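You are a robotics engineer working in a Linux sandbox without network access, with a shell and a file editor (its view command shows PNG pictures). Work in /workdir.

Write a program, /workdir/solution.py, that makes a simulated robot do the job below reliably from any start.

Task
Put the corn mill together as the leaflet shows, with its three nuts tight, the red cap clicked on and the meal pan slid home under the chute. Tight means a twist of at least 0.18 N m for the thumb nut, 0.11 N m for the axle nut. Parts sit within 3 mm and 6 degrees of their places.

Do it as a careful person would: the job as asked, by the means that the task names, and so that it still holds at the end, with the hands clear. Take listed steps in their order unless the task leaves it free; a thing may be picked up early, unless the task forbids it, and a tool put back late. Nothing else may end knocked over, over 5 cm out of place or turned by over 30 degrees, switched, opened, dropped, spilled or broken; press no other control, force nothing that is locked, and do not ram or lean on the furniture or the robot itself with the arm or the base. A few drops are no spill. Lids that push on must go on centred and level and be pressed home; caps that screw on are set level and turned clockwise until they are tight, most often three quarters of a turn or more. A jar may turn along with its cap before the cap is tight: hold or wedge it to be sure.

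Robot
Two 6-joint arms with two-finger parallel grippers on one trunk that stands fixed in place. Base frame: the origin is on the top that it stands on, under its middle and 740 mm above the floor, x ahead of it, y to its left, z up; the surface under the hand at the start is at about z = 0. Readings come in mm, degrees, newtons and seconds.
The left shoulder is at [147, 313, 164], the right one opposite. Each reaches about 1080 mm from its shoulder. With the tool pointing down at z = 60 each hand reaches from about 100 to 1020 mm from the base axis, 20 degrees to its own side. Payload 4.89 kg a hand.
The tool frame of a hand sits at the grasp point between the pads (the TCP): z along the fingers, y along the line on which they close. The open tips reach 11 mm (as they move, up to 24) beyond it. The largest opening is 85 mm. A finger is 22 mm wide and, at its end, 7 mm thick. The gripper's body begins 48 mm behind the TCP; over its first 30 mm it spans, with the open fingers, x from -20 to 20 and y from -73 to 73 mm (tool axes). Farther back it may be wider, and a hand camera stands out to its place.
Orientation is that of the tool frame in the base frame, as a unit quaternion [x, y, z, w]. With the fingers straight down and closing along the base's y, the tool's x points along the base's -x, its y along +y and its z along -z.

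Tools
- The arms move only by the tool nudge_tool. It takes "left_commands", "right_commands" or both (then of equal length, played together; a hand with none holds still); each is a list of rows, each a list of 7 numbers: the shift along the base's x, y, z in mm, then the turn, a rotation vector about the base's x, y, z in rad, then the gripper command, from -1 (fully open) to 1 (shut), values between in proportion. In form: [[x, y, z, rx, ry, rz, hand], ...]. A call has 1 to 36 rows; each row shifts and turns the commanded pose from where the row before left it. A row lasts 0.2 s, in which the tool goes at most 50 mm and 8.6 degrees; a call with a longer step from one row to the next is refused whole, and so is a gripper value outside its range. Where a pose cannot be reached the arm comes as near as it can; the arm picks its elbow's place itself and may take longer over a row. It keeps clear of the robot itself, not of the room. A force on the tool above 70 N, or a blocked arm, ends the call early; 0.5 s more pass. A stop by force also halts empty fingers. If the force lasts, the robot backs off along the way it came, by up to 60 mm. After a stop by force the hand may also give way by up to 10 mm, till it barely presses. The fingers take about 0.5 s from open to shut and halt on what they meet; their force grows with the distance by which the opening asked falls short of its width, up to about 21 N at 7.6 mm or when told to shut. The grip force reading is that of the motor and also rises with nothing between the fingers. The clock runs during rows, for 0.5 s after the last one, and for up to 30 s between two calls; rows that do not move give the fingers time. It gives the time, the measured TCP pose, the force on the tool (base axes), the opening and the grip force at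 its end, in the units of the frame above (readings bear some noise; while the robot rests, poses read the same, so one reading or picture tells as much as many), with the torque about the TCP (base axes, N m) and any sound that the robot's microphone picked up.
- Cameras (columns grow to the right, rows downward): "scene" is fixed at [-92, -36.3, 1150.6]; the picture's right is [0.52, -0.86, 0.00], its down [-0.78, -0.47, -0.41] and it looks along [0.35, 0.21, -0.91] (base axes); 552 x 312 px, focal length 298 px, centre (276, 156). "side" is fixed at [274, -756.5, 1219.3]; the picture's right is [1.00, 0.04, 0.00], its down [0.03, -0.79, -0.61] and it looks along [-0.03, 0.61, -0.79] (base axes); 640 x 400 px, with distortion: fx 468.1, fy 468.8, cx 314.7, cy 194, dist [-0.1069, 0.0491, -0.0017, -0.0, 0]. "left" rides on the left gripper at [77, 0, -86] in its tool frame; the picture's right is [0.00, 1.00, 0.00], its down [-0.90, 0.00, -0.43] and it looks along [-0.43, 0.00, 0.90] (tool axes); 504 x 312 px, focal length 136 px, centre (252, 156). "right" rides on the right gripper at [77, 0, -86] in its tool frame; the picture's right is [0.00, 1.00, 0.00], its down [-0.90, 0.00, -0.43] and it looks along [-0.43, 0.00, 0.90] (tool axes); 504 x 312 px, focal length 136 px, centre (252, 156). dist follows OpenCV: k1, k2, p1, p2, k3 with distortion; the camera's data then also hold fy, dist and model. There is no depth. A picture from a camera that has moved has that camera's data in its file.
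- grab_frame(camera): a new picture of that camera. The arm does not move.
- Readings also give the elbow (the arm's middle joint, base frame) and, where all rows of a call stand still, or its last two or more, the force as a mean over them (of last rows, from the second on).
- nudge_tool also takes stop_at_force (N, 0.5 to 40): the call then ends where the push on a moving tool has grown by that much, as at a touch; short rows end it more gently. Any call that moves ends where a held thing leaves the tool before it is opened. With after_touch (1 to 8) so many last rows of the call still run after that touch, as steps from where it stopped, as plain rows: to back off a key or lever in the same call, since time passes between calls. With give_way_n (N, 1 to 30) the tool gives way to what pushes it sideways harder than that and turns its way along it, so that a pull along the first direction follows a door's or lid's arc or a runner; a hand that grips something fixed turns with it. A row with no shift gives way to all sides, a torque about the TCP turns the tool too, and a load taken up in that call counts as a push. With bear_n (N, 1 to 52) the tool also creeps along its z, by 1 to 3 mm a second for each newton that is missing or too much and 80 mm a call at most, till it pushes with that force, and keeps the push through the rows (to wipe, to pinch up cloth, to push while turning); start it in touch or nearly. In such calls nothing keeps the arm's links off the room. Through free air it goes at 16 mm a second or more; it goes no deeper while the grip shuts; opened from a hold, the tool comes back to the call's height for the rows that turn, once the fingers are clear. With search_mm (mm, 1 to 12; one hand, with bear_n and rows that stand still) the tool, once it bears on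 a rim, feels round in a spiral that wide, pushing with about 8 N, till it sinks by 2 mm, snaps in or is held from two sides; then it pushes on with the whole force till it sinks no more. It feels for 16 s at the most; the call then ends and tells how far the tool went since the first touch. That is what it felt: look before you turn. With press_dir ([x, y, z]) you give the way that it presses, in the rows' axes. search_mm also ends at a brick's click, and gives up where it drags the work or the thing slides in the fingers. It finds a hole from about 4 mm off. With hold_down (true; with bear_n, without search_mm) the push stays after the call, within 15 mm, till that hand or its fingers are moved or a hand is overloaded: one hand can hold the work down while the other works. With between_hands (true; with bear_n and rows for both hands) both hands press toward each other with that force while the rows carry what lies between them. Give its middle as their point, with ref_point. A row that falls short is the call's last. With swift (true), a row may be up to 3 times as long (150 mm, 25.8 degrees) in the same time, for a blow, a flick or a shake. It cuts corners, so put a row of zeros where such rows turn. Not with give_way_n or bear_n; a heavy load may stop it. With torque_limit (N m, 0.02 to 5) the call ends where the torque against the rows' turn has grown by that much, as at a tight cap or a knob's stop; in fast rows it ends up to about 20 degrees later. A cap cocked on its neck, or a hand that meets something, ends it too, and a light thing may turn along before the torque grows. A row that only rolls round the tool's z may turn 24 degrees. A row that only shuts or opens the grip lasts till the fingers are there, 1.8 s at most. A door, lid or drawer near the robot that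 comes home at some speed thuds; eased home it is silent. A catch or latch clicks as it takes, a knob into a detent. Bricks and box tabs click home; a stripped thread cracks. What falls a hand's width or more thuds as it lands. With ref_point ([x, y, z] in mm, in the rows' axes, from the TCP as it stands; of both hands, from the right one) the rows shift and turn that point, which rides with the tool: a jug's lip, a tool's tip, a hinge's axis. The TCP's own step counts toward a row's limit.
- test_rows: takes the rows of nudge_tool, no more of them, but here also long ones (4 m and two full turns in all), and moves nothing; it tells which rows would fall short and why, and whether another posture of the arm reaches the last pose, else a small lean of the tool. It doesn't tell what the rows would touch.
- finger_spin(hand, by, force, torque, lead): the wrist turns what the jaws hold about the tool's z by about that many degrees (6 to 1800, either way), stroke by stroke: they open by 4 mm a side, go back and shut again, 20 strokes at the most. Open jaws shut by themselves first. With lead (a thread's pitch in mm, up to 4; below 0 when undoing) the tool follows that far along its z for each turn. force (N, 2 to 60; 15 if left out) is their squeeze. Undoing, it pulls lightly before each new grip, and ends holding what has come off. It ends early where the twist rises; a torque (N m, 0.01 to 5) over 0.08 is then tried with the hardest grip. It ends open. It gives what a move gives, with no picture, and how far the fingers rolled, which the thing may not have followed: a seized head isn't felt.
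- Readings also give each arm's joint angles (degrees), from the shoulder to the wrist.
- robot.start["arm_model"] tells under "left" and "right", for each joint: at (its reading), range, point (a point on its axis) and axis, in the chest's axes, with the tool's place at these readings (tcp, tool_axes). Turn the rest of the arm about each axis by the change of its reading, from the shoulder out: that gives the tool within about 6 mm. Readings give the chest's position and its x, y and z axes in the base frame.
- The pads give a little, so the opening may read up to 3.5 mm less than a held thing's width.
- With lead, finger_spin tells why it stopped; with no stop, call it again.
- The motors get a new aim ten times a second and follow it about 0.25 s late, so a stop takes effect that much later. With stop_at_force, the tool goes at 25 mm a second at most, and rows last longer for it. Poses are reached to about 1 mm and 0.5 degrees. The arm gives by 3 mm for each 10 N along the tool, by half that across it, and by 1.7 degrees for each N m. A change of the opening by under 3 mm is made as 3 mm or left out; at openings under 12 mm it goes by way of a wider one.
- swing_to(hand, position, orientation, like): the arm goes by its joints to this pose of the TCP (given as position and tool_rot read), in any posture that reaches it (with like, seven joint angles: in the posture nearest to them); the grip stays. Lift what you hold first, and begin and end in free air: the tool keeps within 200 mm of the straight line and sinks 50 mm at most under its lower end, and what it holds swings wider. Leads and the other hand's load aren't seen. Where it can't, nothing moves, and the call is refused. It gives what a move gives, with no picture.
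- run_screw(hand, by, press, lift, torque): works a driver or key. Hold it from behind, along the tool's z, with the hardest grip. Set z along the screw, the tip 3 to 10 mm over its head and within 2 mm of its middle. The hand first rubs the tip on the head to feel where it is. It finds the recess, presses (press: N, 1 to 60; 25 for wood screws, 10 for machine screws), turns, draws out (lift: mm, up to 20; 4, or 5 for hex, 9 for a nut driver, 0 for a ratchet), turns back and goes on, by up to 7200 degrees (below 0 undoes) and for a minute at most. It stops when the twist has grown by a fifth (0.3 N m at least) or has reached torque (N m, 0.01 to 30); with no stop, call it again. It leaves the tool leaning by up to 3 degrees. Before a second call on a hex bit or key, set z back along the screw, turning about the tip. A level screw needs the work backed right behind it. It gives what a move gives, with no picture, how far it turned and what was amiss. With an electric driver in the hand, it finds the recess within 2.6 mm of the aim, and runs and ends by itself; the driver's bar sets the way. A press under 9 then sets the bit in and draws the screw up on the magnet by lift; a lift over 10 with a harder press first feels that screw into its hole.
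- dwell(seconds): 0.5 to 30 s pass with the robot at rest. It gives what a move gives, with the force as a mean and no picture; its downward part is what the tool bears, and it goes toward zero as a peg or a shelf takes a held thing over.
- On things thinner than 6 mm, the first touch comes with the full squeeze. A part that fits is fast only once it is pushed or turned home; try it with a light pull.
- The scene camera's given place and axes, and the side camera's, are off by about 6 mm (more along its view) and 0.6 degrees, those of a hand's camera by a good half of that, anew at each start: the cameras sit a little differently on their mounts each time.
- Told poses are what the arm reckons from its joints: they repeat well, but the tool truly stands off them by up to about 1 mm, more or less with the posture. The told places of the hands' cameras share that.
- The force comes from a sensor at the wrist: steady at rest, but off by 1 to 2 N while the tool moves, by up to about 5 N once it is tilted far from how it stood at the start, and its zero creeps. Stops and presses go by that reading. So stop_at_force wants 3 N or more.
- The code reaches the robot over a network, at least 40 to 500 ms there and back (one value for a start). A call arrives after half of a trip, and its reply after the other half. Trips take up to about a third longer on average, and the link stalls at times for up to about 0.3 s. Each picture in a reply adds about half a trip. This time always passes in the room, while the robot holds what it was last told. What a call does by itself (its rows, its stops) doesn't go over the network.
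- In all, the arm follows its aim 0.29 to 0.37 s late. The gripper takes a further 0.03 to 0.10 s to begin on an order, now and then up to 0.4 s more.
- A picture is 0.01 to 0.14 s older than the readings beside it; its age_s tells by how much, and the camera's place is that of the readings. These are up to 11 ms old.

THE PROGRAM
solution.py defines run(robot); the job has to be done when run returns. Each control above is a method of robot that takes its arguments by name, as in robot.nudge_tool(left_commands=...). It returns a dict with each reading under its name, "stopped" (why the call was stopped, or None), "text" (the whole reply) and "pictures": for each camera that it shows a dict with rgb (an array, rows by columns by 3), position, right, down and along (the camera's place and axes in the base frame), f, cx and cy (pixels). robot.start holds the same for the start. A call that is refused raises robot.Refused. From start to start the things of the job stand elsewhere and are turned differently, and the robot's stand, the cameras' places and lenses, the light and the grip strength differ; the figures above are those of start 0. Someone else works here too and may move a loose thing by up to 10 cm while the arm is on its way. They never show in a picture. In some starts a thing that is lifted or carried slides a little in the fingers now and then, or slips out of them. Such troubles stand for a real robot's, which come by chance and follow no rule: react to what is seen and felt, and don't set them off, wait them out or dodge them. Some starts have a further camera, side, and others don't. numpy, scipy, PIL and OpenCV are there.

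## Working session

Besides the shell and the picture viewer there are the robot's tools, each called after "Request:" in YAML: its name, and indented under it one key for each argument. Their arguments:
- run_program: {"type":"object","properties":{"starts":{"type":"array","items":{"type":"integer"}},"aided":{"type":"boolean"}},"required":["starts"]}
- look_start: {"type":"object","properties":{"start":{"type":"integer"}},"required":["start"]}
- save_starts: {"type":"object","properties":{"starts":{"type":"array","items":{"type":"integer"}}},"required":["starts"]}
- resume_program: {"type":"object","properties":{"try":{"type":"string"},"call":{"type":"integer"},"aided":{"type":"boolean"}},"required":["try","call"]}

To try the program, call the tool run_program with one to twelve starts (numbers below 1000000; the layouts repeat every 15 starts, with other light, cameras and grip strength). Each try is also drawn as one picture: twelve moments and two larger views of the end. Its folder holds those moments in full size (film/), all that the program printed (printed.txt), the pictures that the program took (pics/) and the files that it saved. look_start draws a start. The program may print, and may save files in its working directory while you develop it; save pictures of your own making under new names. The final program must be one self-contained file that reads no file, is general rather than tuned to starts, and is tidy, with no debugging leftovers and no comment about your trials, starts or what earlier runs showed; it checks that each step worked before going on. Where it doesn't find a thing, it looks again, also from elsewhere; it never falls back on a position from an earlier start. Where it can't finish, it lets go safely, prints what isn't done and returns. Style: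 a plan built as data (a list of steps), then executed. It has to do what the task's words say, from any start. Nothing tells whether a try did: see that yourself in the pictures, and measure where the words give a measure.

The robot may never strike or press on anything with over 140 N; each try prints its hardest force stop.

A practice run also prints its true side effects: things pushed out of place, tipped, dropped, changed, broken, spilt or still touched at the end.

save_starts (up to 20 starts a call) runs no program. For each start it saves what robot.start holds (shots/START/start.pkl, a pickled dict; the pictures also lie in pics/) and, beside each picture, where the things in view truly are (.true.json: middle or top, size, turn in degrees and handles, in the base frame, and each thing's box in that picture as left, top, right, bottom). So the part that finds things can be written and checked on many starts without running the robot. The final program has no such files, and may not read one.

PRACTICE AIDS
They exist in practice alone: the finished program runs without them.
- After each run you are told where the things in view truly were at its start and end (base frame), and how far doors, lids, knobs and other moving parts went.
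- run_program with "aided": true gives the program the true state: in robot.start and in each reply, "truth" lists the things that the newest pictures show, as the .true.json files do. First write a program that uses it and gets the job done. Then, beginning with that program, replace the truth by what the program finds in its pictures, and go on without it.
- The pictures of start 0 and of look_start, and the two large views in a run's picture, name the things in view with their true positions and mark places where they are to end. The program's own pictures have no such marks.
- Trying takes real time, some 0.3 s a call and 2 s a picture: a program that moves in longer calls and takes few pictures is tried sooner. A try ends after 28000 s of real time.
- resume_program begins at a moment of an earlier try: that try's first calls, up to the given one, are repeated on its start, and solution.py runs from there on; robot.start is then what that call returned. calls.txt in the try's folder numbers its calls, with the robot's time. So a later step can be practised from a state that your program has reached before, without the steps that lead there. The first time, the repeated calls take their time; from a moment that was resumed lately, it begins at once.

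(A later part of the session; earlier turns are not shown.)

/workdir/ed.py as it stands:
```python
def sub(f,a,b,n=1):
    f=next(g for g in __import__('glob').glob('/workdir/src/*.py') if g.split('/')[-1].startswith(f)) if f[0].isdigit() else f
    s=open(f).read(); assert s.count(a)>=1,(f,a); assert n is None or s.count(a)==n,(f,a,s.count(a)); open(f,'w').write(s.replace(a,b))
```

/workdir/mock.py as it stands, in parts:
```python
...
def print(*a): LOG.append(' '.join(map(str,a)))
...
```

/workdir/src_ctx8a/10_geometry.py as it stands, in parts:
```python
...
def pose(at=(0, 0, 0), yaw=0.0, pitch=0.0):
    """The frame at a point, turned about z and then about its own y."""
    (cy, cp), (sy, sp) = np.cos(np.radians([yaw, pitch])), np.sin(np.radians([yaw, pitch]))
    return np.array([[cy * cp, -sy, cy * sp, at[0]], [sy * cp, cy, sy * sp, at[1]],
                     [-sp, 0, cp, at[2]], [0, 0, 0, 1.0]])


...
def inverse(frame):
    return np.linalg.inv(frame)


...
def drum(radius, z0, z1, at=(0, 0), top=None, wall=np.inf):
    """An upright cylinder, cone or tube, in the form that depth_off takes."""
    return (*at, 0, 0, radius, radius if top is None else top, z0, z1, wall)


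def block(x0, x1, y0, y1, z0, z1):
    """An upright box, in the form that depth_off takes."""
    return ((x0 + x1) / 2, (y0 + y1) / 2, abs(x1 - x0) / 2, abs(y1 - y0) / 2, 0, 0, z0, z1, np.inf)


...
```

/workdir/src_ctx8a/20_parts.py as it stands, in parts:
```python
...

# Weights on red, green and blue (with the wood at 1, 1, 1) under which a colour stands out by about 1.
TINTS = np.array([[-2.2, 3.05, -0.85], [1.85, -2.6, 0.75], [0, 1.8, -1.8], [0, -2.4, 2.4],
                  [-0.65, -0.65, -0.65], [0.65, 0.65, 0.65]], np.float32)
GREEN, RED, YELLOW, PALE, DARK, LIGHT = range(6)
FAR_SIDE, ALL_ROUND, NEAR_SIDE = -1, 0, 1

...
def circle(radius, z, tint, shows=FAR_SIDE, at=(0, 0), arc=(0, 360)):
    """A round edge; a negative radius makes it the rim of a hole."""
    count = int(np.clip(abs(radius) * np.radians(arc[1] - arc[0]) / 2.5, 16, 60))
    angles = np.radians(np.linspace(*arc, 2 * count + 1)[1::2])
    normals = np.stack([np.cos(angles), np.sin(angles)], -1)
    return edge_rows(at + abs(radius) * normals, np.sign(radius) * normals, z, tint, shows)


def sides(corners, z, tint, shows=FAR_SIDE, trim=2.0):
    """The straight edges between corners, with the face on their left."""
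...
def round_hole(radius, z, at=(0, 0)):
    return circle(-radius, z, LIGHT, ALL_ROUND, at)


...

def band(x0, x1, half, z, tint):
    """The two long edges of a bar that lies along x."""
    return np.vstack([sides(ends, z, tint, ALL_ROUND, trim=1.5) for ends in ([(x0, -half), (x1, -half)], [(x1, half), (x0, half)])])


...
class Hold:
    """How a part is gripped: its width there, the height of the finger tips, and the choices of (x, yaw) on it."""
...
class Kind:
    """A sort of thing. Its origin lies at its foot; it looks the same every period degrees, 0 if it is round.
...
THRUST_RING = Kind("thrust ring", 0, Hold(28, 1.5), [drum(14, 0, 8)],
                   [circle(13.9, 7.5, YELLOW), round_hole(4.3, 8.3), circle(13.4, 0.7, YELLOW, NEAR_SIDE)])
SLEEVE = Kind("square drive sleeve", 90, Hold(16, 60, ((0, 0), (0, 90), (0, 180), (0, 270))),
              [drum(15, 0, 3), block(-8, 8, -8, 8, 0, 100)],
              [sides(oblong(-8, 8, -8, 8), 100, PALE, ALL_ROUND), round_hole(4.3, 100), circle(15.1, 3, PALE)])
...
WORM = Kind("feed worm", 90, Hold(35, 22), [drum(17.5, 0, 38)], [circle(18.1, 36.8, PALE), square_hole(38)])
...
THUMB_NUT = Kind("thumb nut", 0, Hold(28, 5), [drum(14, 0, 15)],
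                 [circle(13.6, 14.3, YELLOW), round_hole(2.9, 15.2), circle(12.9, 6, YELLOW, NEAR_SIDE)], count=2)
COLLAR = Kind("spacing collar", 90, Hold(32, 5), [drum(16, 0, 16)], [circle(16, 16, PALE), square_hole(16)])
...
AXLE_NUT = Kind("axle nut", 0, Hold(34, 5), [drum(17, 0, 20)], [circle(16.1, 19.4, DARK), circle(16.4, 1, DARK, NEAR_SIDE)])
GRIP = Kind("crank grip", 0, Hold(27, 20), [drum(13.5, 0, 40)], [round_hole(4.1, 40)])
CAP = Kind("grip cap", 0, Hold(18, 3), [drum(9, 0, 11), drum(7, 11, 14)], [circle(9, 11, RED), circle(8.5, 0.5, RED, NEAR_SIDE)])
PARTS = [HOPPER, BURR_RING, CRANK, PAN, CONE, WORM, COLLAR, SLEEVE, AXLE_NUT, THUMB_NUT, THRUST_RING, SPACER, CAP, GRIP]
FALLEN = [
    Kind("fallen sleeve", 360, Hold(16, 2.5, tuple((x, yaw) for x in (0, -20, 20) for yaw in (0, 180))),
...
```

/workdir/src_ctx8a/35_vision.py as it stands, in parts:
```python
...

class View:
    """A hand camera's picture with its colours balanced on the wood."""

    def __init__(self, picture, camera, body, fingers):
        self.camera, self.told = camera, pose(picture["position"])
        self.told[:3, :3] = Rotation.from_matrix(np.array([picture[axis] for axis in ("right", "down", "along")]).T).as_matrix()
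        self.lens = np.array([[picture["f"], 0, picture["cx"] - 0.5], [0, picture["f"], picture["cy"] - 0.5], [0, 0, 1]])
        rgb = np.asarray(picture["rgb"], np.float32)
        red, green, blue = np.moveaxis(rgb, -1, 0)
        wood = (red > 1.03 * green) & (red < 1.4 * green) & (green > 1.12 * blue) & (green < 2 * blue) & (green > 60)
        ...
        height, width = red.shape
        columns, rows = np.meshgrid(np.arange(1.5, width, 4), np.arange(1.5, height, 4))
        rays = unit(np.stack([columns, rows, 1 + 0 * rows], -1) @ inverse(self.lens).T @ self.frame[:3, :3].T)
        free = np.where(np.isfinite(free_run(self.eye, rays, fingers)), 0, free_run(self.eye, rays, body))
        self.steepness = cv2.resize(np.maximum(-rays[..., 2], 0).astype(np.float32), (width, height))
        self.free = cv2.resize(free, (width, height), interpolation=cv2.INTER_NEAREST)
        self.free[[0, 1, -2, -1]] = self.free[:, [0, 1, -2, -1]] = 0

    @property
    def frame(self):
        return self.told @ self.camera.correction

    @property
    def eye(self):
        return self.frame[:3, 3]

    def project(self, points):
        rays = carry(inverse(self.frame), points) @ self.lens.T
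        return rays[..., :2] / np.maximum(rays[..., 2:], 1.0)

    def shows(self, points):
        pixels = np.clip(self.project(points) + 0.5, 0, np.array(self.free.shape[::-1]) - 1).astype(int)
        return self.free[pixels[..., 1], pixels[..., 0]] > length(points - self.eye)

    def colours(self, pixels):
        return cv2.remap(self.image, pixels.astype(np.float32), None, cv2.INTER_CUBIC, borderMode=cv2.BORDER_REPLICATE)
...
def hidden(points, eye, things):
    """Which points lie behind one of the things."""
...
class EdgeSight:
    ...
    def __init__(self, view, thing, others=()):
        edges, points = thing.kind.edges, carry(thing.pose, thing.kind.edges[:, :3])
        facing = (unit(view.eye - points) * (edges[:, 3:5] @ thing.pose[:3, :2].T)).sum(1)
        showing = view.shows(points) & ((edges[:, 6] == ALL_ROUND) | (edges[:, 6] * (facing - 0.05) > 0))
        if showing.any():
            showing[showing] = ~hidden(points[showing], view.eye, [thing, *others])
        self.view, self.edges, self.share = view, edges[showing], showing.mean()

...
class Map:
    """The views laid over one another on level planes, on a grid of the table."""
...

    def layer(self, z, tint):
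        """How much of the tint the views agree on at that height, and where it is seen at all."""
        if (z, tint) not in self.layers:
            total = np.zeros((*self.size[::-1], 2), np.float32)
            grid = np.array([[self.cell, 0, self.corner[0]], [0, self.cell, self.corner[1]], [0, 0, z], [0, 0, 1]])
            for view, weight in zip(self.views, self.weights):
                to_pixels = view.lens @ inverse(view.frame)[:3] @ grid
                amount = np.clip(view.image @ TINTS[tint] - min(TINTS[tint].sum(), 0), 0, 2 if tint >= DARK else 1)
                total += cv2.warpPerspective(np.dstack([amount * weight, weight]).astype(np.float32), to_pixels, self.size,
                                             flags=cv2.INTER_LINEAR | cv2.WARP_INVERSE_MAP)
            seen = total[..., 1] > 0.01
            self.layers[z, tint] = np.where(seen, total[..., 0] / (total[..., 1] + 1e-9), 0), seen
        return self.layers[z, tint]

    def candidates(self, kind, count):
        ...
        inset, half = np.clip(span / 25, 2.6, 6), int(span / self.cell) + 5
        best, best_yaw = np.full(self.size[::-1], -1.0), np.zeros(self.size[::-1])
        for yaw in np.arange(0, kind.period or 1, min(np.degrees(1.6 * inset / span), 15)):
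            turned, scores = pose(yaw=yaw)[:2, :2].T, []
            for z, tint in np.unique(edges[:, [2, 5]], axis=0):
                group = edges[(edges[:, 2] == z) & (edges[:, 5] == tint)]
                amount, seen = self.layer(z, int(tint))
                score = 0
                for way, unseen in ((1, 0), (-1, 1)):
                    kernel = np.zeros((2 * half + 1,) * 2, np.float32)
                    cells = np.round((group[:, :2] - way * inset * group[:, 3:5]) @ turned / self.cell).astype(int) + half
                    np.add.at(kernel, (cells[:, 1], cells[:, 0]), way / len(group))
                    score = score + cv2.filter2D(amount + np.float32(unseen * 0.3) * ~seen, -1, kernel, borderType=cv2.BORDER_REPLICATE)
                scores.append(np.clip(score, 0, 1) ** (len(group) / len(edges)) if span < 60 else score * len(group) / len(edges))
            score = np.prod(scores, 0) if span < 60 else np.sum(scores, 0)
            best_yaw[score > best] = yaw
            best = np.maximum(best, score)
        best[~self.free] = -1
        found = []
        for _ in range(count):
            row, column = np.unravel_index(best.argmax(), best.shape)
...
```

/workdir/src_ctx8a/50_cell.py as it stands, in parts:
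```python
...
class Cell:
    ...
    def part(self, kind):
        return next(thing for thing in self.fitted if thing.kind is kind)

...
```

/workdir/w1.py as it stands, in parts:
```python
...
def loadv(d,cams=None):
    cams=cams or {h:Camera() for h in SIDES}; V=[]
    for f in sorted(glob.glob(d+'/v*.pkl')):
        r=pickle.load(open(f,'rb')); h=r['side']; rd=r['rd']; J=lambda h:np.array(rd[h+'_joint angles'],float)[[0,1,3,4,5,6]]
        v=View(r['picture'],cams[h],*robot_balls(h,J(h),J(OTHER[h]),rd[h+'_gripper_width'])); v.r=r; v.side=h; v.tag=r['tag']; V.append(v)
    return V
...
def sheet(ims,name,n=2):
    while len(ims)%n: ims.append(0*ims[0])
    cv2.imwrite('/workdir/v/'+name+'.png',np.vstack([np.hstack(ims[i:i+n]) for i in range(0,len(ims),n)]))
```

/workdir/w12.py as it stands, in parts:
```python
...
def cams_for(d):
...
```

```bash
cd /workdir && python - <<'E'
from ed import sub
sub('20','''# Weights on red, green and blue (with the wood at 1, 1, 1) under which a colour stands out by about 1.
TINTS = np.array([[-2.2, 3.05, -0.85], [1.85, -2.6, 0.75], [0, 1.8, -1.8], [0, -2.4, 2.4],
                  [-0.65, -0.65, -0.65], [0.65, 0.65, 0.65]], np.float32)
GREEN, RED, YELLOW, PALE, DARK, LIGHT = range(6)
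''','''# Weights on red, green and blue (with the table at 1, 1, 1) under which a colour stands out by about 1.
# WOOD tells lit wood from shadow and is blind to the grain.
TINTS = np.array([[-2.2, 3.05, -0.85], [1.85, -2.6, 0.75], [0, 1.8, -1.8], [0, -2.4, 2.4],
                  [-0.65, -0.65, -0.65], [0.65, 0.65, 0.65], [2.2, 0, -0.93]], np.float32)
TINT_RANGES = [(0, 1), (0, 1), (0, 1), (0, 1), (-1.95, 0.05), (0, 2), (0.8, 1.6)]
GREEN, RED, YELLOW, PALE, DARK, LIGHT, WOOD = range(7)
''')
sub('20','''def band(x0, x1, half, z, tint):
    """The two long edges of a bar that lies along x."""
    return np.vstack([sides(ends, z, tint, ALL_ROUND, trim=1.5) for ends in ([(x0, -half), (x1, -half)], [(x1, half), (x0, half)])])
''','''def band(x0, x1, half, z, tint, shows=ALL_ROUND):
    """The two long edges of a bar that lies along x."""
    return np.vstack([sides(ends, z, tint, shows, trim=1.2) for ends in ([(x0, -half), (x1, -half)], [(x1, half), (x0, half)])])


def flanks(radius, x0, x1, axis, tint):
    """The outline along a cylinder that lies along x, with its axis at that height."""
    return np.vstack([band(x0, x1, 0.97 * radius, axis - shows * radius / 4, tint, shows) for shows in (FAR_SIDE, NEAR_SIDE)])


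def butt(radius, x, axis, tint, showing=(FAR_SIDE, NEAR_SIDE)):
    """The outline across the end of such a cylinder."""
    ends = np.sign(x) * np.array([(abs(x), -radius / 2), (abs(x), radius / 2)])
    return np.vstack([sides(ends, axis - shows * 0.95 * radius, tint, shows, trim=0) for shows in showing])
''')
sub('20','''[drum(13.5, 0, 40)], [round_hole(4.1, 40)])''','''[drum(13.5, 0, 40)], [round_hole(4.1, 40)])''')
s=open('src/20_parts.py').read(); a=s.index('FALLEN = [')
s=s[:a]+'''

def lying(kind, period, grip_at, edges):
    """A round part that lies on its side, with its foot toward -x."""
    half, radius = kind.height / 2, kind.hold.width / 2
    return Kind(f"fallen {kind.name}", period, Hold(2 * radius, 1.5, ((grip_at, 0), (grip_at, 180))),
                [block(-half, half, -radius, radius, 0, 2 * radius)], edges, becomes=kind, turn=pose((-half, 0, radius), pitch=90))


def upturned(fallen, grip_at, edges):
    """A round part that stands on its head, and is laid on its side first."""
    height, radius = fallen.part.height, fallen.hold.width / 2
    return Kind(f"upturned {fallen.part.name}", 30, Hold(2 * radius, 1.5, ((grip_at, 0), (grip_at, 180))),
                [drum(radius, 0, height)], edges, becomes=fallen, turn=pose((-radius, 0, height / 2), pitch=90))


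FALLEN_SLEEVE = Kind("fallen sleeve", 360, Hold(16, 2.5, tuple((x, yaw) for x in (0, -20, 20) for yaw in (0, 180))),
                     [block(-50, 50, -8, 8, 0, 21), block(-50, -47, -13, 13, 0, 29)],
                     [*(band(x, x + 32, 8, 18.4 - 0.07 * x, PALE) for x in (-46, -14, 18)), sides([(50, -8), (50, 8)], 16, PALE, ALL_ROUND),
                      sides([(-48.7, 12), (-48.7, -12)], 27, PALE, ALL_ROUND, trim=0),
                      *(sides([(-45.7, y), (-45.7, y + 4)], 24, PALE, ALL_ROUND, trim=0) for y in (-14, 10))],
                     becomes=SLEEVE, turn=pose((-50, 0, 15), pitch=94))
FALLEN_WORM = lying(WORM, 180, 0, [flanks(15, -19, 19, 17.5, PALE), *(butt(17, x, 17.5, PALE) for x in (-19, 19))])
FALLEN_GRIP = lying(GRIP, 180, 0, [flanks(13, -18, 18, 13.5, WOOD), *(butt(11.5, x, 13.5, WOOD, [FAR_SIDE]) for x in (-20, 20))])
FALLEN_NUT = lying(THUMB_NUT, 360, 4, [flanks(13.6, -1.5, 7.5, 14, YELLOW), butt(13.6, 7.5, 14, YELLOW), butt(8, -7.5, 14, YELLOW),
                                       *(sides([(-1.5, y), (-1.5, y - 3)], 22, YELLOW, ALL_ROUND, trim=0) for y in (13, -10))])
FALLEN_CAP = lying(CAP, 360, 0, [flanks(9, -7, 5, 9, RED), butt(9, -7, 9, RED), butt(7.5, 7, 9, RED)])
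UPTURNED_NUT = upturned(FALLEN_NUT, -5, [circle(13.6, 8.5, YELLOW), round_hole(3.2, 15), circle(13, 0.7, YELLOW, NEAR_SIDE)])
UPTURNED_CAP = upturned(FALLEN_CAP, 0, [circle(8.7, 14, RED), round_hole(3.5, 14), circle(8.7, 2, RED, NEAR_SIDE)])
FALLEN = [FALLEN_SLEEVE, FALLEN_WORM, FALLEN_GRIP, FALLEN_NUT, FALLEN_CAP, UPTURNED_NUT, UPTURNED_CAP]
LOOKALIKE = {THRUST_RING: THUMB_NUT, THUMB_NUT: THRUST_RING, WORM: COLLAR, COLLAR: WORM}
'''
open('src/20_parts.py','w').write(s)
sub('35','''~hidden(points[showing], view.eye, [thing, *others])''','''~hidden(points[showing], view.eye, others if thing.kind.becomes else [thing, *others])''')
sub('35','''    def layer(self, z, tint):
        """How much of the tint the views agree on at that height, and where it is seen at all."""
        if (z, tint) not in self.layers:
            total = np.zeros((*self.size[::-1], 2), np.float32)
            grid = np.array([[self.cell, 0, self.corner[0]], [0, self.cell, self.corner[1]], [0, 0, z], [0, 0, 1]])
            for view, weight in zip(self.views, self.weights):
                to_pixels = view.lens @ inverse(view.frame)[:3] @ grid
                amount = np.clip(view.image @ TINTS[tint] - min(TINTS[tint].sum(), 0), 0, 2 if tint >= DARK else 1)
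                total += cv2.warpPerspective(np.dstack([amount * weight, weight]).astype(np.float32), to_pixels, self.size,
                                             flags=cv2.INTER_LINEAR | cv2.WARP_INVERSE_MAP)
            seen = total[..., 1] > 0.01
            self.layers[z, tint] = np.where(seen, total[..., 0] / (total[..., 1] + 1e-9), 0), seen
        return self.layers[z, tint]
''','''    def overlay(self, z, amounts):
        """The mean at that height of an amount that is given for each view's pixels, and where it is seen at all."""
        total = np.zeros((*self.size[::-1], 2), np.float32)
        grid = np.array([[self.cell, 0, self.corner[0]], [0, self.cell, self.corner[1]], [0, 0, z], [0, 0, 1]])
        for view, weight, amount in zip(self.views, self.weights, amounts):
            total += cv2.warpPerspective(np.dstack([amount * weight, weight]).astype(np.float32),
                                         view.lens @ inverse(view.frame)[:3] @ grid, self.size, flags=cv2.INTER_LINEAR | cv2.WARP_INVERSE_MAP)
        seen = total[..., 1] > 0.01
        return np.where(seen, total[..., 0] / (total[..., 1] + 1e-9), 0), seen

    def layer(self, z, tint):
        if (z, tint) not in self.layers:
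            self.layers[z, tint] = self.overlay(z, (tinted(view.image, tint) for view in self.views))
        return self.layers[z, tint]

    def table_top(self):
        """The corners of the outline round the bare wood."""
        bare, _ = self.overlay(0, (view.bare for view in self.views))
        wide = cv2.morphologyEx((bare > 0.6).astype(np.uint8), cv2.MORPH_OPEN, np.ones((int(30 / self.cell),) * 2))
        _, patches, sizes, _ = cv2.connectedComponentsWithStats(wide)
        largest = patches == 1 + sizes[1:, cv2.CC_STAT_AREA].argmax()
        return self.corner + self.cell * cv2.boxPoints(cv2.minAreaRect(cv2.findNonZero(largest.astype(np.uint8))))
''')
sub('35','''cv2.filter2D(amount + np.float32(unseen * 0.3) * ~seen,''','''cv2.filter2D(amount + np.float32(unseen) * ~seen,''')
sub('35','''for way, unseen in ((1, 0), (-1, 1)):''','''for way, unseen in ((1, 0), (-1, tinted(np.ones(3), int(tint)) + 0.3)):''')
sub('35','''class View:
''','''def tinted(colours, tint):
    low, high = TINT_RANGES[tint]
    return np.clip(colours @ TINTS[tint], low, high) - low


class View:
''')
sub('35','''    @property
    def eye(self):
        return self.frame[:3, 3]
''','''    @property
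    def eye(self):
        return self.frame[:3, 3]

    @property
    def bare(self):
        """Where the picture has the colour of the table."""
        red, green, blue = np.moveaxis(self.image, -1, 0)
        return (abs(red - green) < 0.13 * green) & (abs(blue - green) < 0.2 * green) & (green > 0.6)
''')
E
cat > w13.py <<'E'
exec(open('w12.py').read().split("if __name__")[0])
ims=[]
for d in sorted(glob.glob('runs/030*')+glob.glob('runs/032*')):
    cams,mill=cams_for(d); V=[v for v in loadv(d,cams) if v.tag=='cal']
    M=Map(V,4.,[mill],np.array([[-200.,-900],[800,900]])); bare,seen=M.overlay(0,(v.bare for v in V)); box=M.table_top()
    im=np.dstack([M.overlay(0,(v.image[...,k] for v in V))[0]*s for k,s in ((2,110),(1,160),(0,195))]).clip(0,255).astype(np.uint8); im[bare>.6]=im[bare>.6]//2+[0,100,0]
    cv2.polylines(im,[((box-M.corner)/4).astype(np.int32)],True,(255,0,255)); ims.append(im); print(d[-3:],len(V),box.min(0).round(),box.max(0).round())
sheet(ims,'w13',6)
E
python w13.py
```

```text
105 22 [-128. -504.] [712. 760.]
108 23 [ -84. -755.] [772. 521.]
109 22 [ -76. -552.] [764. 712.]
110 22 [ -76. -652.] [764. 612.]
111 23 [ -80. -648.] [764. 608.]
113 23 [ -83. -555.] [764. 713.]
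114 22 [ -76. -700.] [764. 560.]
116 28 [ -76. -652.] [768. 612.]
117 35 [ -76. -748.] [764. 512.]
118 22 [ -76. -652.] [764. 608.]
119 23 [ -80. -704.] [760. 560.]
129 22 [ -76. -704.] [760. 556.]
135 22 [-128. -500.] [716. 764.]
139 22 [ -76. -552.] [764. 712.]
t73 23 [ -76. -652.] [764. 608.]
t74 23 [ -76. -700.] [764. 560.]
t78 25 [ -81. -753.] [770. 518.]
t80 22 [ -80. -648.] [764. 612.]
```

View /workdir/v/w13.png

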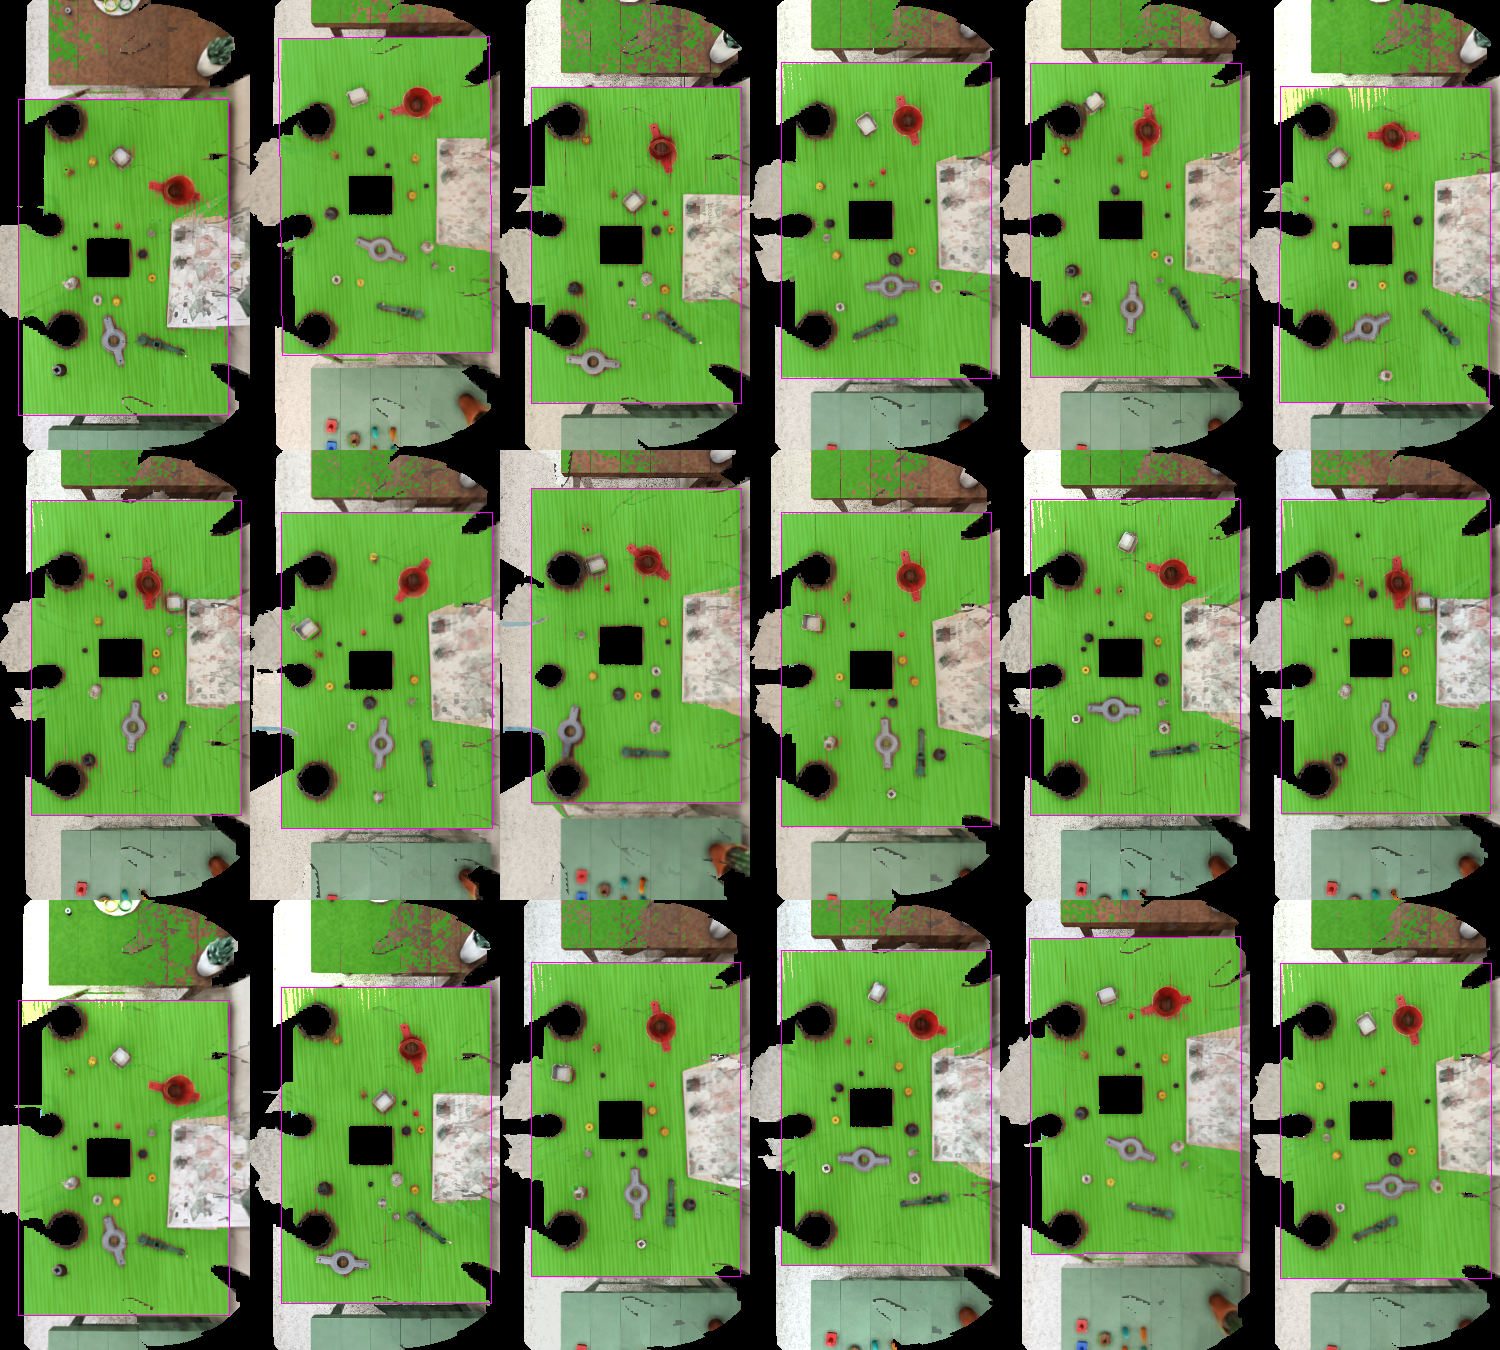

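```bash
cd /workdir && ls && wc -l src/*
```

```text
a.txt
b.txt
ba0.py
build.py
cal018.pkl
d1.py
dev
devlib.py
e1.py
ed.py
efit.py
kin.py
lay.py
m0.txt
m1.txt
millfit.pkl
millfit.py
mills.pkl
mk.py
mk2.sh
mkstate.py
mock.py
partfit.py
pics
pr.py
pr2.py
pr3.py
pr4.py
pr5.py
pr6.py
pr7.py
pr8.py
runs
selfan.py
selffit.py
shots
solution.py
src
src_ctx3
src_ctx4
src_ctx5
src_ctx6
src_ctx7a
src_ctx7b
src_ctx8a
start0
t1.py
t2.py
t3.py
t4.py
t5.py
t6.py
t7.py
t8.py
t_kin.py
tools.py
u1.py
u2.py
v
vt.py
w1.py
w10.py
w11.py
w12.py
w13.py
w2.py
w3.py
w4.py
w5.py
w6.py
w7.py
w8.py
w9.py
  125 src/10_geometry.py
  189 src/20_parts.py
  241 src/30_arm.py
  121 src/32_grasp.py
  285 src/35_vision.py
   93 src/40_robot.py
  248 src/50_cell.py
  251 src/60_carry.py
  266 src/70_fit.py
   88 src/80_plan.py
 1907 total
```

```bash
cd /workdir && cat src/10* src/20*
```

```text
"""Puts the corn mill together in the order of its leaflet.

The hand cameras are calibrated on the mill's fixed body. Every part is then looked for,
measured from close by, gripped, measured again in the fingers and fitted by feel, and each
step is checked before the next begins. Lengths are in mm, angles in degrees, poses are
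4 x 4 matrices in the robot's base frame.
"""
import itertools
from dataclasses import dataclass, field, replace

import cv2
import numpy as np
from scipy.spatial.transform import Rotation


class Setback(Exception):
    """A step went wrong in a way that another attempt may put right."""


class Stuck(Exception):
    """The job cannot go on."""


# ---------------------------------------------------------------- geometry

UP = np.array([0.0, 0.0, 1.0])


def pose(at=(0, 0, 0), yaw=0.0, pitch=0.0):
    """The frame at a point, turned about z and then about its own y."""
    (cy, cp), (sy, sp) = np.cos(np.radians([yaw, pitch])), np.sin(np.radians([yaw, pitch]))
    return np.array([[cy * cp, -sy, cy * sp, at[0]], [sy * cp, cy, sy * sp, at[1]],
                     [-sp, 0, cp, at[2]], [0, 0, 0, 1.0]])


def small_pose(six):
    """The frame given by a shift and a rotation vector in degrees."""
    frame = pose(six[:3])
    frame[:3, :3] = cv2.Rodrigues(np.radians(np.array(six[3:6], float)))[0]
    return frame


def inverse(frame):
    return np.linalg.inv(frame)


def carry(frame, points):
    return np.asarray(points, float) @ frame[:3, :3].T + frame[:3, 3]


def shifted(frame, by):
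    return pose(by) @ frame


def raised(frame, by):
    return shifted(frame, (0, 0, by))


def yaw_of(frame):
    return np.degrees(np.arctan2(-frame[0, 1], frame[1, 1]))


def lean_of(frame):
    """The angle between the frame's z and straight up."""
    return np.degrees(np.arccos(np.clip(frame[2, 2], -1, 1)))


def wrap(angle, period=360.0):
    return (angle + period / 2) % period - period / 2


def length(vectors):
    return np.sqrt((np.asarray(vectors) ** 2).sum(-1))


def unit(vectors):
    return vectors / np.maximum(length(vectors), 1e-9)[..., None]


def gap(a, b):
    """The level distance between two frames."""
    return float(length(a[:2, 3] - b[:2, 3]))


def turn_between(a, b):
    """The rotation vector (rad, base axes) that takes frame a to frame b."""
    return Rotation.from_matrix(b[:3, :3] @ a[:3, :3].T).as_rotvec()


def line(a, b, step, turn=8.0):
    """Evenly spaced poses after a, up to and including b."""
    shift, spin = b[:3, 3] - a[:3, 3], turn_between(a, b)
    count = int(np.ceil(max(length(shift) / step, np.degrees(length(spin)) / turn, 1)))
    share = np.arange(1, count + 1)[:, None] / count
    frames = np.tile(np.eye(4), (count, 1, 1))
    frames[:, :3, :3] = Rotation.from_rotvec(share * spin).as_matrix() @ a[:3, :3]
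    frames[:, :3, 3] = a[:3, 3] + share * shift
    return frames


def drum(radius, z0, z1, at=(0, 0), top=None, wall=np.inf):
    """An upright cylinder, cone or tube, in the form that depth_off takes."""
    return (*at, 0, 0, radius, radius if top is None else top, z0, z1, wall)


def block(x0, x1, y0, y1, z0, z1):
    """An upright box, in the form that depth_off takes."""
    return ((x0 + x1) / 2, (y0 + y1) / 2, abs(x1 - x0) / 2, abs(y1 - y0) / 2, 0, 0, z0, z1, np.inf)


def depth_off(solids, points):
    """The signed distance of points from the nearest of the solids."""
    x, y, half_x, half_y, r0, r1, z0, z1, wall = np.array(solids, float).T
    px, py, pz = (points[..., k, None] for k in range(3))
    dx, dy = abs(px - x) - half_x, abs(py - y) - half_y
    radius = r0 + (r1 - r0) * np.clip((pz - z0) / (z1 - z0), 0, 1)
    side = np.hypot(np.maximum(dx, 0), np.maximum(dy, 0)) + np.minimum(np.maximum(dx, dy), 0) - radius
    side, end = np.maximum(side, -side - wall), np.maximum(z0 - pz, pz - z1)
    return (np.hypot(np.maximum(side, 0), np.maximum(end, 0)) + np.minimum(np.maximum(side, end), 0)).min(-1)


def off_segment(points, a, b):
    along = b - a
    share = np.clip(((points - a) * along).sum(-1) / (along * along).sum(-1), 0, 1)
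    return length(points - a - share[..., None] * along)


# ---------------------------------------------------------------- how things look

# Weights on red, green and blue (with the table at 1, 1, 1) under which a colour stands out by about 1.
# WOOD tells lit wood from shadow and is blind to the grain.
TINTS = np.array([[-2.2, 3.05, -0.85], [1.85, -2.6, 0.75], [0, 1.8, -1.8], [0, -2.4, 2.4],
                  [-0.65, -0.65, -0.65], [0.65, 0.65, 0.65], [2.2, 0, -0.93]], np.float32)
TINT_RANGES = [(0, 1), (0, 1), (0, 1), (0, 1), (-1.95, 0.05), (0, 2), (0.8, 1.6)]
GREEN, RED, YELLOW, PALE, DARK, LIGHT, WOOD = range(7)
FAR_SIDE, ALL_ROUND, NEAR_SIDE = -1, 0, 1


def edge_rows(points, normals, z, tint, shows):
    """Level edge points as rows (x, y, z, normal x, normal y, tint, side on which the edge shows)."""
    ones = np.ones((len(points), 1))
    return np.hstack([points, z * ones, normals * ones, tint * ones, shows * ones])


def circle(radius, z, tint, shows=FAR_SIDE, at=(0, 0), arc=(0, 360)):
    """A round edge; a negative radius makes it the rim of a hole."""
    count = int(np.clip(abs(radius) * np.radians(arc[1] - arc[0]) / 2.5, 16, 60))
    angles = np.radians(np.linspace(*arc, 2 * count + 1)[1::2])
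    normals = np.stack([np.cos(angles), np.sin(angles)], -1)
    return edge_rows(at + abs(radius) * normals, np.sign(radius) * normals, z, tint, shows)


def sides(corners, z, tint, shows=FAR_SIDE, trim=2.0):
    """The straight edges between corners, with the face on their left."""
    rows = []
    for a, b in zip(np.array(corners, float), np.array(corners[1:], float)):
        along, count = unit(b - a), int(np.clip(length(b - a) / 3, 7, 40))
        rows.append(edge_rows(np.linspace(a + trim * along, b - trim * along, count), (along[1], -along[0]), z, tint, shows))
    return np.vstack(rows)


def oblong(x0, x1, y0, y1):
    return [(x0, y0), (x1, y0), (x1, y1), (x0, y1), (x0, y0)]


def round_hole(radius, z, at=(0, 0)):
    return circle(-radius, z, LIGHT, ALL_ROUND, at)


def square_hole(z, half=8.0):
    return sides(oblong(-half, half, -half, half)[::-1], z, LIGHT, ALL_ROUND)


def band(x0, x1, half, z, tint, shows=ALL_ROUND):
    """The two long edges of a bar that lies along x."""
    return np.vstack([sides(ends, z, tint, shows, trim=1.2) for ends in ([(x0, -half), (x1, -half)], [(x1, half), (x0, half)])])


def flanks(radius, x0, x1, axis, tint):
    """The outline along a cylinder that lies along x, with its axis at that height."""
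    return np.vstack([band(x0, x1, 0.97 * radius, axis - shows * radius / 4, tint, shows) for shows in (FAR_SIDE, NEAR_SIDE)])


def butt(radius, x, axis, tint, showing=(FAR_SIDE, NEAR_SIDE)):
    """The outline across the end of such a cylinder."""
    ends = np.sign(x) * np.array([(abs(x), -radius / 2), (abs(x), radius / 2)])
    return np.vstack([sides(ends, axis - shows * 0.95 * radius, tint, shows, trim=0) for shows in showing])


def ears(start, z, tint):
    return np.vstack([sides(way * np.array([(start, -14), (102, -14), (102, 14), (start, 14)]), z, tint) for way in (1, -1)])


# ---------------------------------------------------------------- the mill and its parts

@dataclass
class Hold:
    """How a part is gripped: its width there, the height of the finger tips, and the choices of (x, yaw) on it."""
    width: float
    low: float
    spots: tuple = tuple((0, yaw) for yaw in range(0, 360, 15))


@dataclass(eq=False)
class Kind:
    """A sort of thing. Its origin lies at its foot; it looks the same every period degrees, 0 if it is round.

    A part that has fallen over is a kind of its own: it becomes another, whose pose in it is given, by a quarter turn.
    """
    name: str
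    period: float
    hold: Hold
    solids: list
    edges: list
    count: int = 1
    becomes: "Kind" = None
    turn: np.ndarray = None

    def __post_init__(self):
        self.edges, self.part = np.vstack(self.edges), self.becomes.part if self.becomes else self
        x, y, half_x, half_y, r0, r1, _, z1, _ = np.array(self.solids, float).T
        self.height = z1.max()
        self.radius = (np.hypot(abs(x) + half_x, abs(y) + half_y) + np.maximum(r0, r1)).max()
        self.extent = np.hypot(self.radius, self.height)
        grid = np.mgrid[-108:109:12, -48:49:12, 4:self.height:8].reshape(3, -1).T
        inside = grid[depth_off([(*solid[:-1], np.inf) for solid in self.solids], grid) < 1]
        self.balls = np.c_[inside, np.full(len(inside), 7.0)]


@dataclass(eq=False)
class Thing:
    """Something seen: how well it matched, and how far it may lie from where it was seen."""
    kind: Kind
    pose: np.ndarray
    match: float = 1.0
    doubt: float = 1.0


STUD_SPAN = 88.0
MILL = Kind("mill", 360, None,
            [block(-112, 55, -75, 75, 0, 10), drum(30, 10, 50), drum(46.5, 50, 63), drum(46.5, 63, 81, wall=7),
             block(-69, -40, -14, 14, 50, 69), drum(4, 63, 186), *(block(-14, 14, way * 42, way * 102, 64, 80) for way in (1, -1)),
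             *(drum(3, 80, 116, (0, way * STUD_SPAN)) for way in (1, -1))],
            [sides(oblong(-111.5, 54.5, -74.5, 74.5), 10, GREEN, trim=4),
             *(sides(way * np.array([(13.5, 50), (13.5, 101.3), (-13.5, 101.3), (-13.5, 50)]), 80, GREEN) for way in (1, -1)),
             circle(46.5, 81, GREEN, arc=(-65, 65)), circle(-39.7, 81, LIGHT, ALL_ROUND)])
LEAFLET = Kind("leaflet", 360, None,
               [block(15 * step, 193 - 6 * step, -211, 211, 29.5 * step, 29.5 * (step + 1)) for step in range(9)],
               [sides([(14, 210), (0, 210), (0, -210), (14, -210)], 0, PALE, ALL_ROUND)])
PAN = Kind("meal pan", 180, Hold(56, 14, ((-18, 0), (18, 180), (-12, 0), (12, 180), (0, 0), (0, 180))), [block(-33, 33, -28, 28, 0, 32)],
           [sides(oblong(-33, 33, -28, 28), 32, PALE, ALL_ROUND, trim=9)])
THRUST_RING = Kind("thrust ring", 0, Hold(28, 1.5), [drum(14, 0, 8)],
                   [circle(13.9, 7.5, YELLOW), round_hole(4.3, 8.3), circle(13.4, 0.7, YELLOW, NEAR_SIDE)])
SLEEVE = Kind("square drive sleeve", 90, Hold(16, 60, ((0, 0), (0, 90), (0, 180), (0, 270))),
              [drum(15, 0, 3), block(-8, 8, -8, 8, 0, 100)],
              [sides(oblong(-8, 8, -8, 8), 100, PALE, ALL_ROUND), round_hole(4.3, 100), circle(15.1, 3, PALE)])
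CONE = Kind("cone burr", 90, Hold(52, 1.5), [drum(26, 0, 24, top=17)],
            [circle(25.5, 1.5, DARK, ALL_ROUND), square_hole(24)])
WORM = Kind("feed worm", 90, Hold(35, 22), [drum(17.5, 0, 38)], [circle(18.1, 36.8, PALE), square_hole(38)])
BURR_RING = Kind("burr ring", 180, Hold(28, 1.5, ((-62, 0), (62, 180))),
                 [drum(47, 0, 12), block(-102, 102, -14, 14, 0, 12)],
                 [circle(47, 12, PALE, arc=(22, 158)), circle(47, 12, PALE, arc=(202, 338)), ears(48, 12, PALE),
                  circle(-23, 12, PALE, ALL_ROUND), *(round_hole(3.7, 12, (way * STUD_SPAN, 0)) for way in (1, -1))])
HOPPER = Kind("corn hopper", 180, Hold(28, 0.8, ((-78, 0), (78, 180))),
              [drum(30, 0, 25, top=39), drum(39, 25, 55, top=50, wall=4), block(-102, 102, -14, 14, 0, 5)],
              [circle(49.7, 55, RED), ears(55, 5, RED),
               *(sides([(way * 102, -way * 14), (way * 102, way * 14)], 0.5, RED, NEAR_SIDE) for way in (1, -1))])
SPACER = Kind("stud spacer", 0, Hold(20, 1.5), [drum(10, 0, 8)],
              [circle(10, 7.5, DARK), round_hole(3.6, 8), circle(9.8, 0.7, DARK, NEAR_SIDE)], count=2)
THUMB_NUT = Kind("thumb nut", 0, Hold(28, 5), [drum(14, 0, 15)],
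                 [circle(13.6, 14.3, YELLOW), round_hole(2.9, 15.2), circle(12.9, 6, YELLOW, NEAR_SIDE)], count=2)
COLLAR = Kind("spacing collar", 90, Hold(32, 5), [drum(16, 0, 16)], [circle(16, 16, PALE), square_hole(16)])
PIN_SPAN = 100.0
CRANK = Kind("mill crank", 360, Hold(34, 6, ((0, 0), (0, 180))),
             [drum(17, 0, 20), drum(19, 0, 21, (-60, 0)), block(-60, 100, -8, 8, 0, 9), drum(12.5, 0, 9, (PIN_SPAN, 0)),
              drum(4.5, 9, 58.5, (PIN_SPAN, 0))],
             [circle(16.7, 20, GREEN, arc=(35, 145)), circle(16.7, 20, GREEN, arc=(215, 325)), square_hole(20),
              circle(18.5, 20.5, GREEN, at=(-60, 0), arc=(35, 325)), circle(12.5, 9, GREEN, at=(PIN_SPAN, 0), arc=(-130, 130)),
              sides([(22, -8), (88, -8)], 9, GREEN), sides([(88, 8), (22, 8)], 9, GREEN)])
AXLE_NUT = Kind("axle nut", 0, Hold(34, 5), [drum(17, 0, 20)], [circle(16.1, 19.4, DARK), circle(16.4, 1, DARK, NEAR_SIDE)])
GRIP = Kind("crank grip", 0, Hold(27, 20), [drum(13.5, 0, 40)], [round_hole(4.1, 40)])
CAP = Kind("grip cap", 0, Hold(18, 3), [drum(9, 0, 11), drum(7, 11, 14)], [circle(9, 11, RED), circle(8.5, 0.5, RED, NEAR_SIDE)])
PARTS = [HOPPER, BURR_RING, CRANK, PAN, CONE, WORM, COLLAR, SLEEVE, AXLE_NUT, THUMB_NUT, THRUST_RING, SPACER, CAP, GRIP]


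def lying(kind, period, grip_at, edges):
    """A round part that lies on its side, with its foot toward -x."""
    half, radius = kind.height / 2, kind.hold.width / 2
    return Kind(f"fallen {kind.name}", period, Hold(2 * radius, 1.5, ((grip_at, 0), (grip_at, 180))),
                [block(-half, half, -radius, radius, 0, 2 * radius)], edges, becomes=kind, turn=pose((-half, 0, radius), pitch=90))


def upturned(fallen, grip_at, edges):
    """A round part that stands on its head, and is laid on its side first."""
    height, radius = fallen.part.height, fallen.hold.width / 2
    return Kind(f"upturned {fallen.part.name}", 30, Hold(2 * radius, 1.5, ((grip_at, 0), (grip_at, 180))),
                [drum(radius, 0, height)], edges, becomes=fallen, turn=pose((-radius, 0, height / 2), pitch=90))


FALLEN_SLEEVE = Kind("fallen sleeve", 360, Hold(16, 2.5, tuple((x, yaw) for x in (0, -20, 20) for yaw in (0, 180))),
                     [block(-50, 50, -8, 8, 0, 21), block(-50, -47, -13, 13, 0, 29)],
                     [*(band(x, x + 32, 8, 18.4 - 0.07 * x, PALE) for x in (-46, -14, 18)), sides([(50, -8), (50, 8)], 16, PALE, ALL_ROUND),
                      sides([(-48.7, 12), (-48.7, -12)], 27, PALE, ALL_ROUND, trim=0),
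                      *(sides([(-45.7, y), (-45.7, y + 4)], 24, PALE, ALL_ROUND, trim=0) for y in (-14, 10))],
                     becomes=SLEEVE, turn=pose((-50, 0, 15), pitch=94))
FALLEN_WORM = lying(WORM, 180, 0, [flanks(15, -19, 19, 17.5, PALE), *(butt(17, x, 17.5, PALE) for x in (-19, 19))])
FALLEN_GRIP = lying(GRIP, 180, 0, [flanks(13, -18, 18, 13.5, WOOD), *(butt(11.5, x, 13.5, WOOD, [FAR_SIDE]) for x in (-20, 20))])
FALLEN_NUT = lying(THUMB_NUT, 360, 4, [flanks(13.6, -1.5, 7.5, 14, YELLOW), butt(13.6, 7.5, 14, YELLOW), butt(8, -7.5, 14, YELLOW),
                                       *(sides([(-1.5, y), (-1.5, y - 3)], 22, YELLOW, ALL_ROUND, trim=0) for y in (13, -10))])
FALLEN_CAP = lying(CAP, 360, 0, [flanks(9, -7, 5, 9, RED), butt(9, -7, 9, RED), butt(7.5, 7, 9, RED)])
UPTURNED_NUT = upturned(FALLEN_NUT, -5, [circle(13.6, 8.5, YELLOW), round_hole(3.2, 15), circle(13, 0.7, YELLOW, NEAR_SIDE)])
UPTURNED_CAP = upturned(FALLEN_CAP, 0, [circle(8.7, 14, RED), round_hole(3.5, 14), circle(8.7, 2, RED, NEAR_SIDE)])
FALLEN = [FALLEN_SLEEVE, FALLEN_WORM, FALLEN_GRIP, FALLEN_NUT, FALLEN_CAP, UPTURNED_NUT, UPTURNED_CAP]
LOOKALIKE = {THRUST_RING: THUMB_NUT, THUMB_NUT: THRUST_RING, WORM: COLLAR, COLLAR: WORM}
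```

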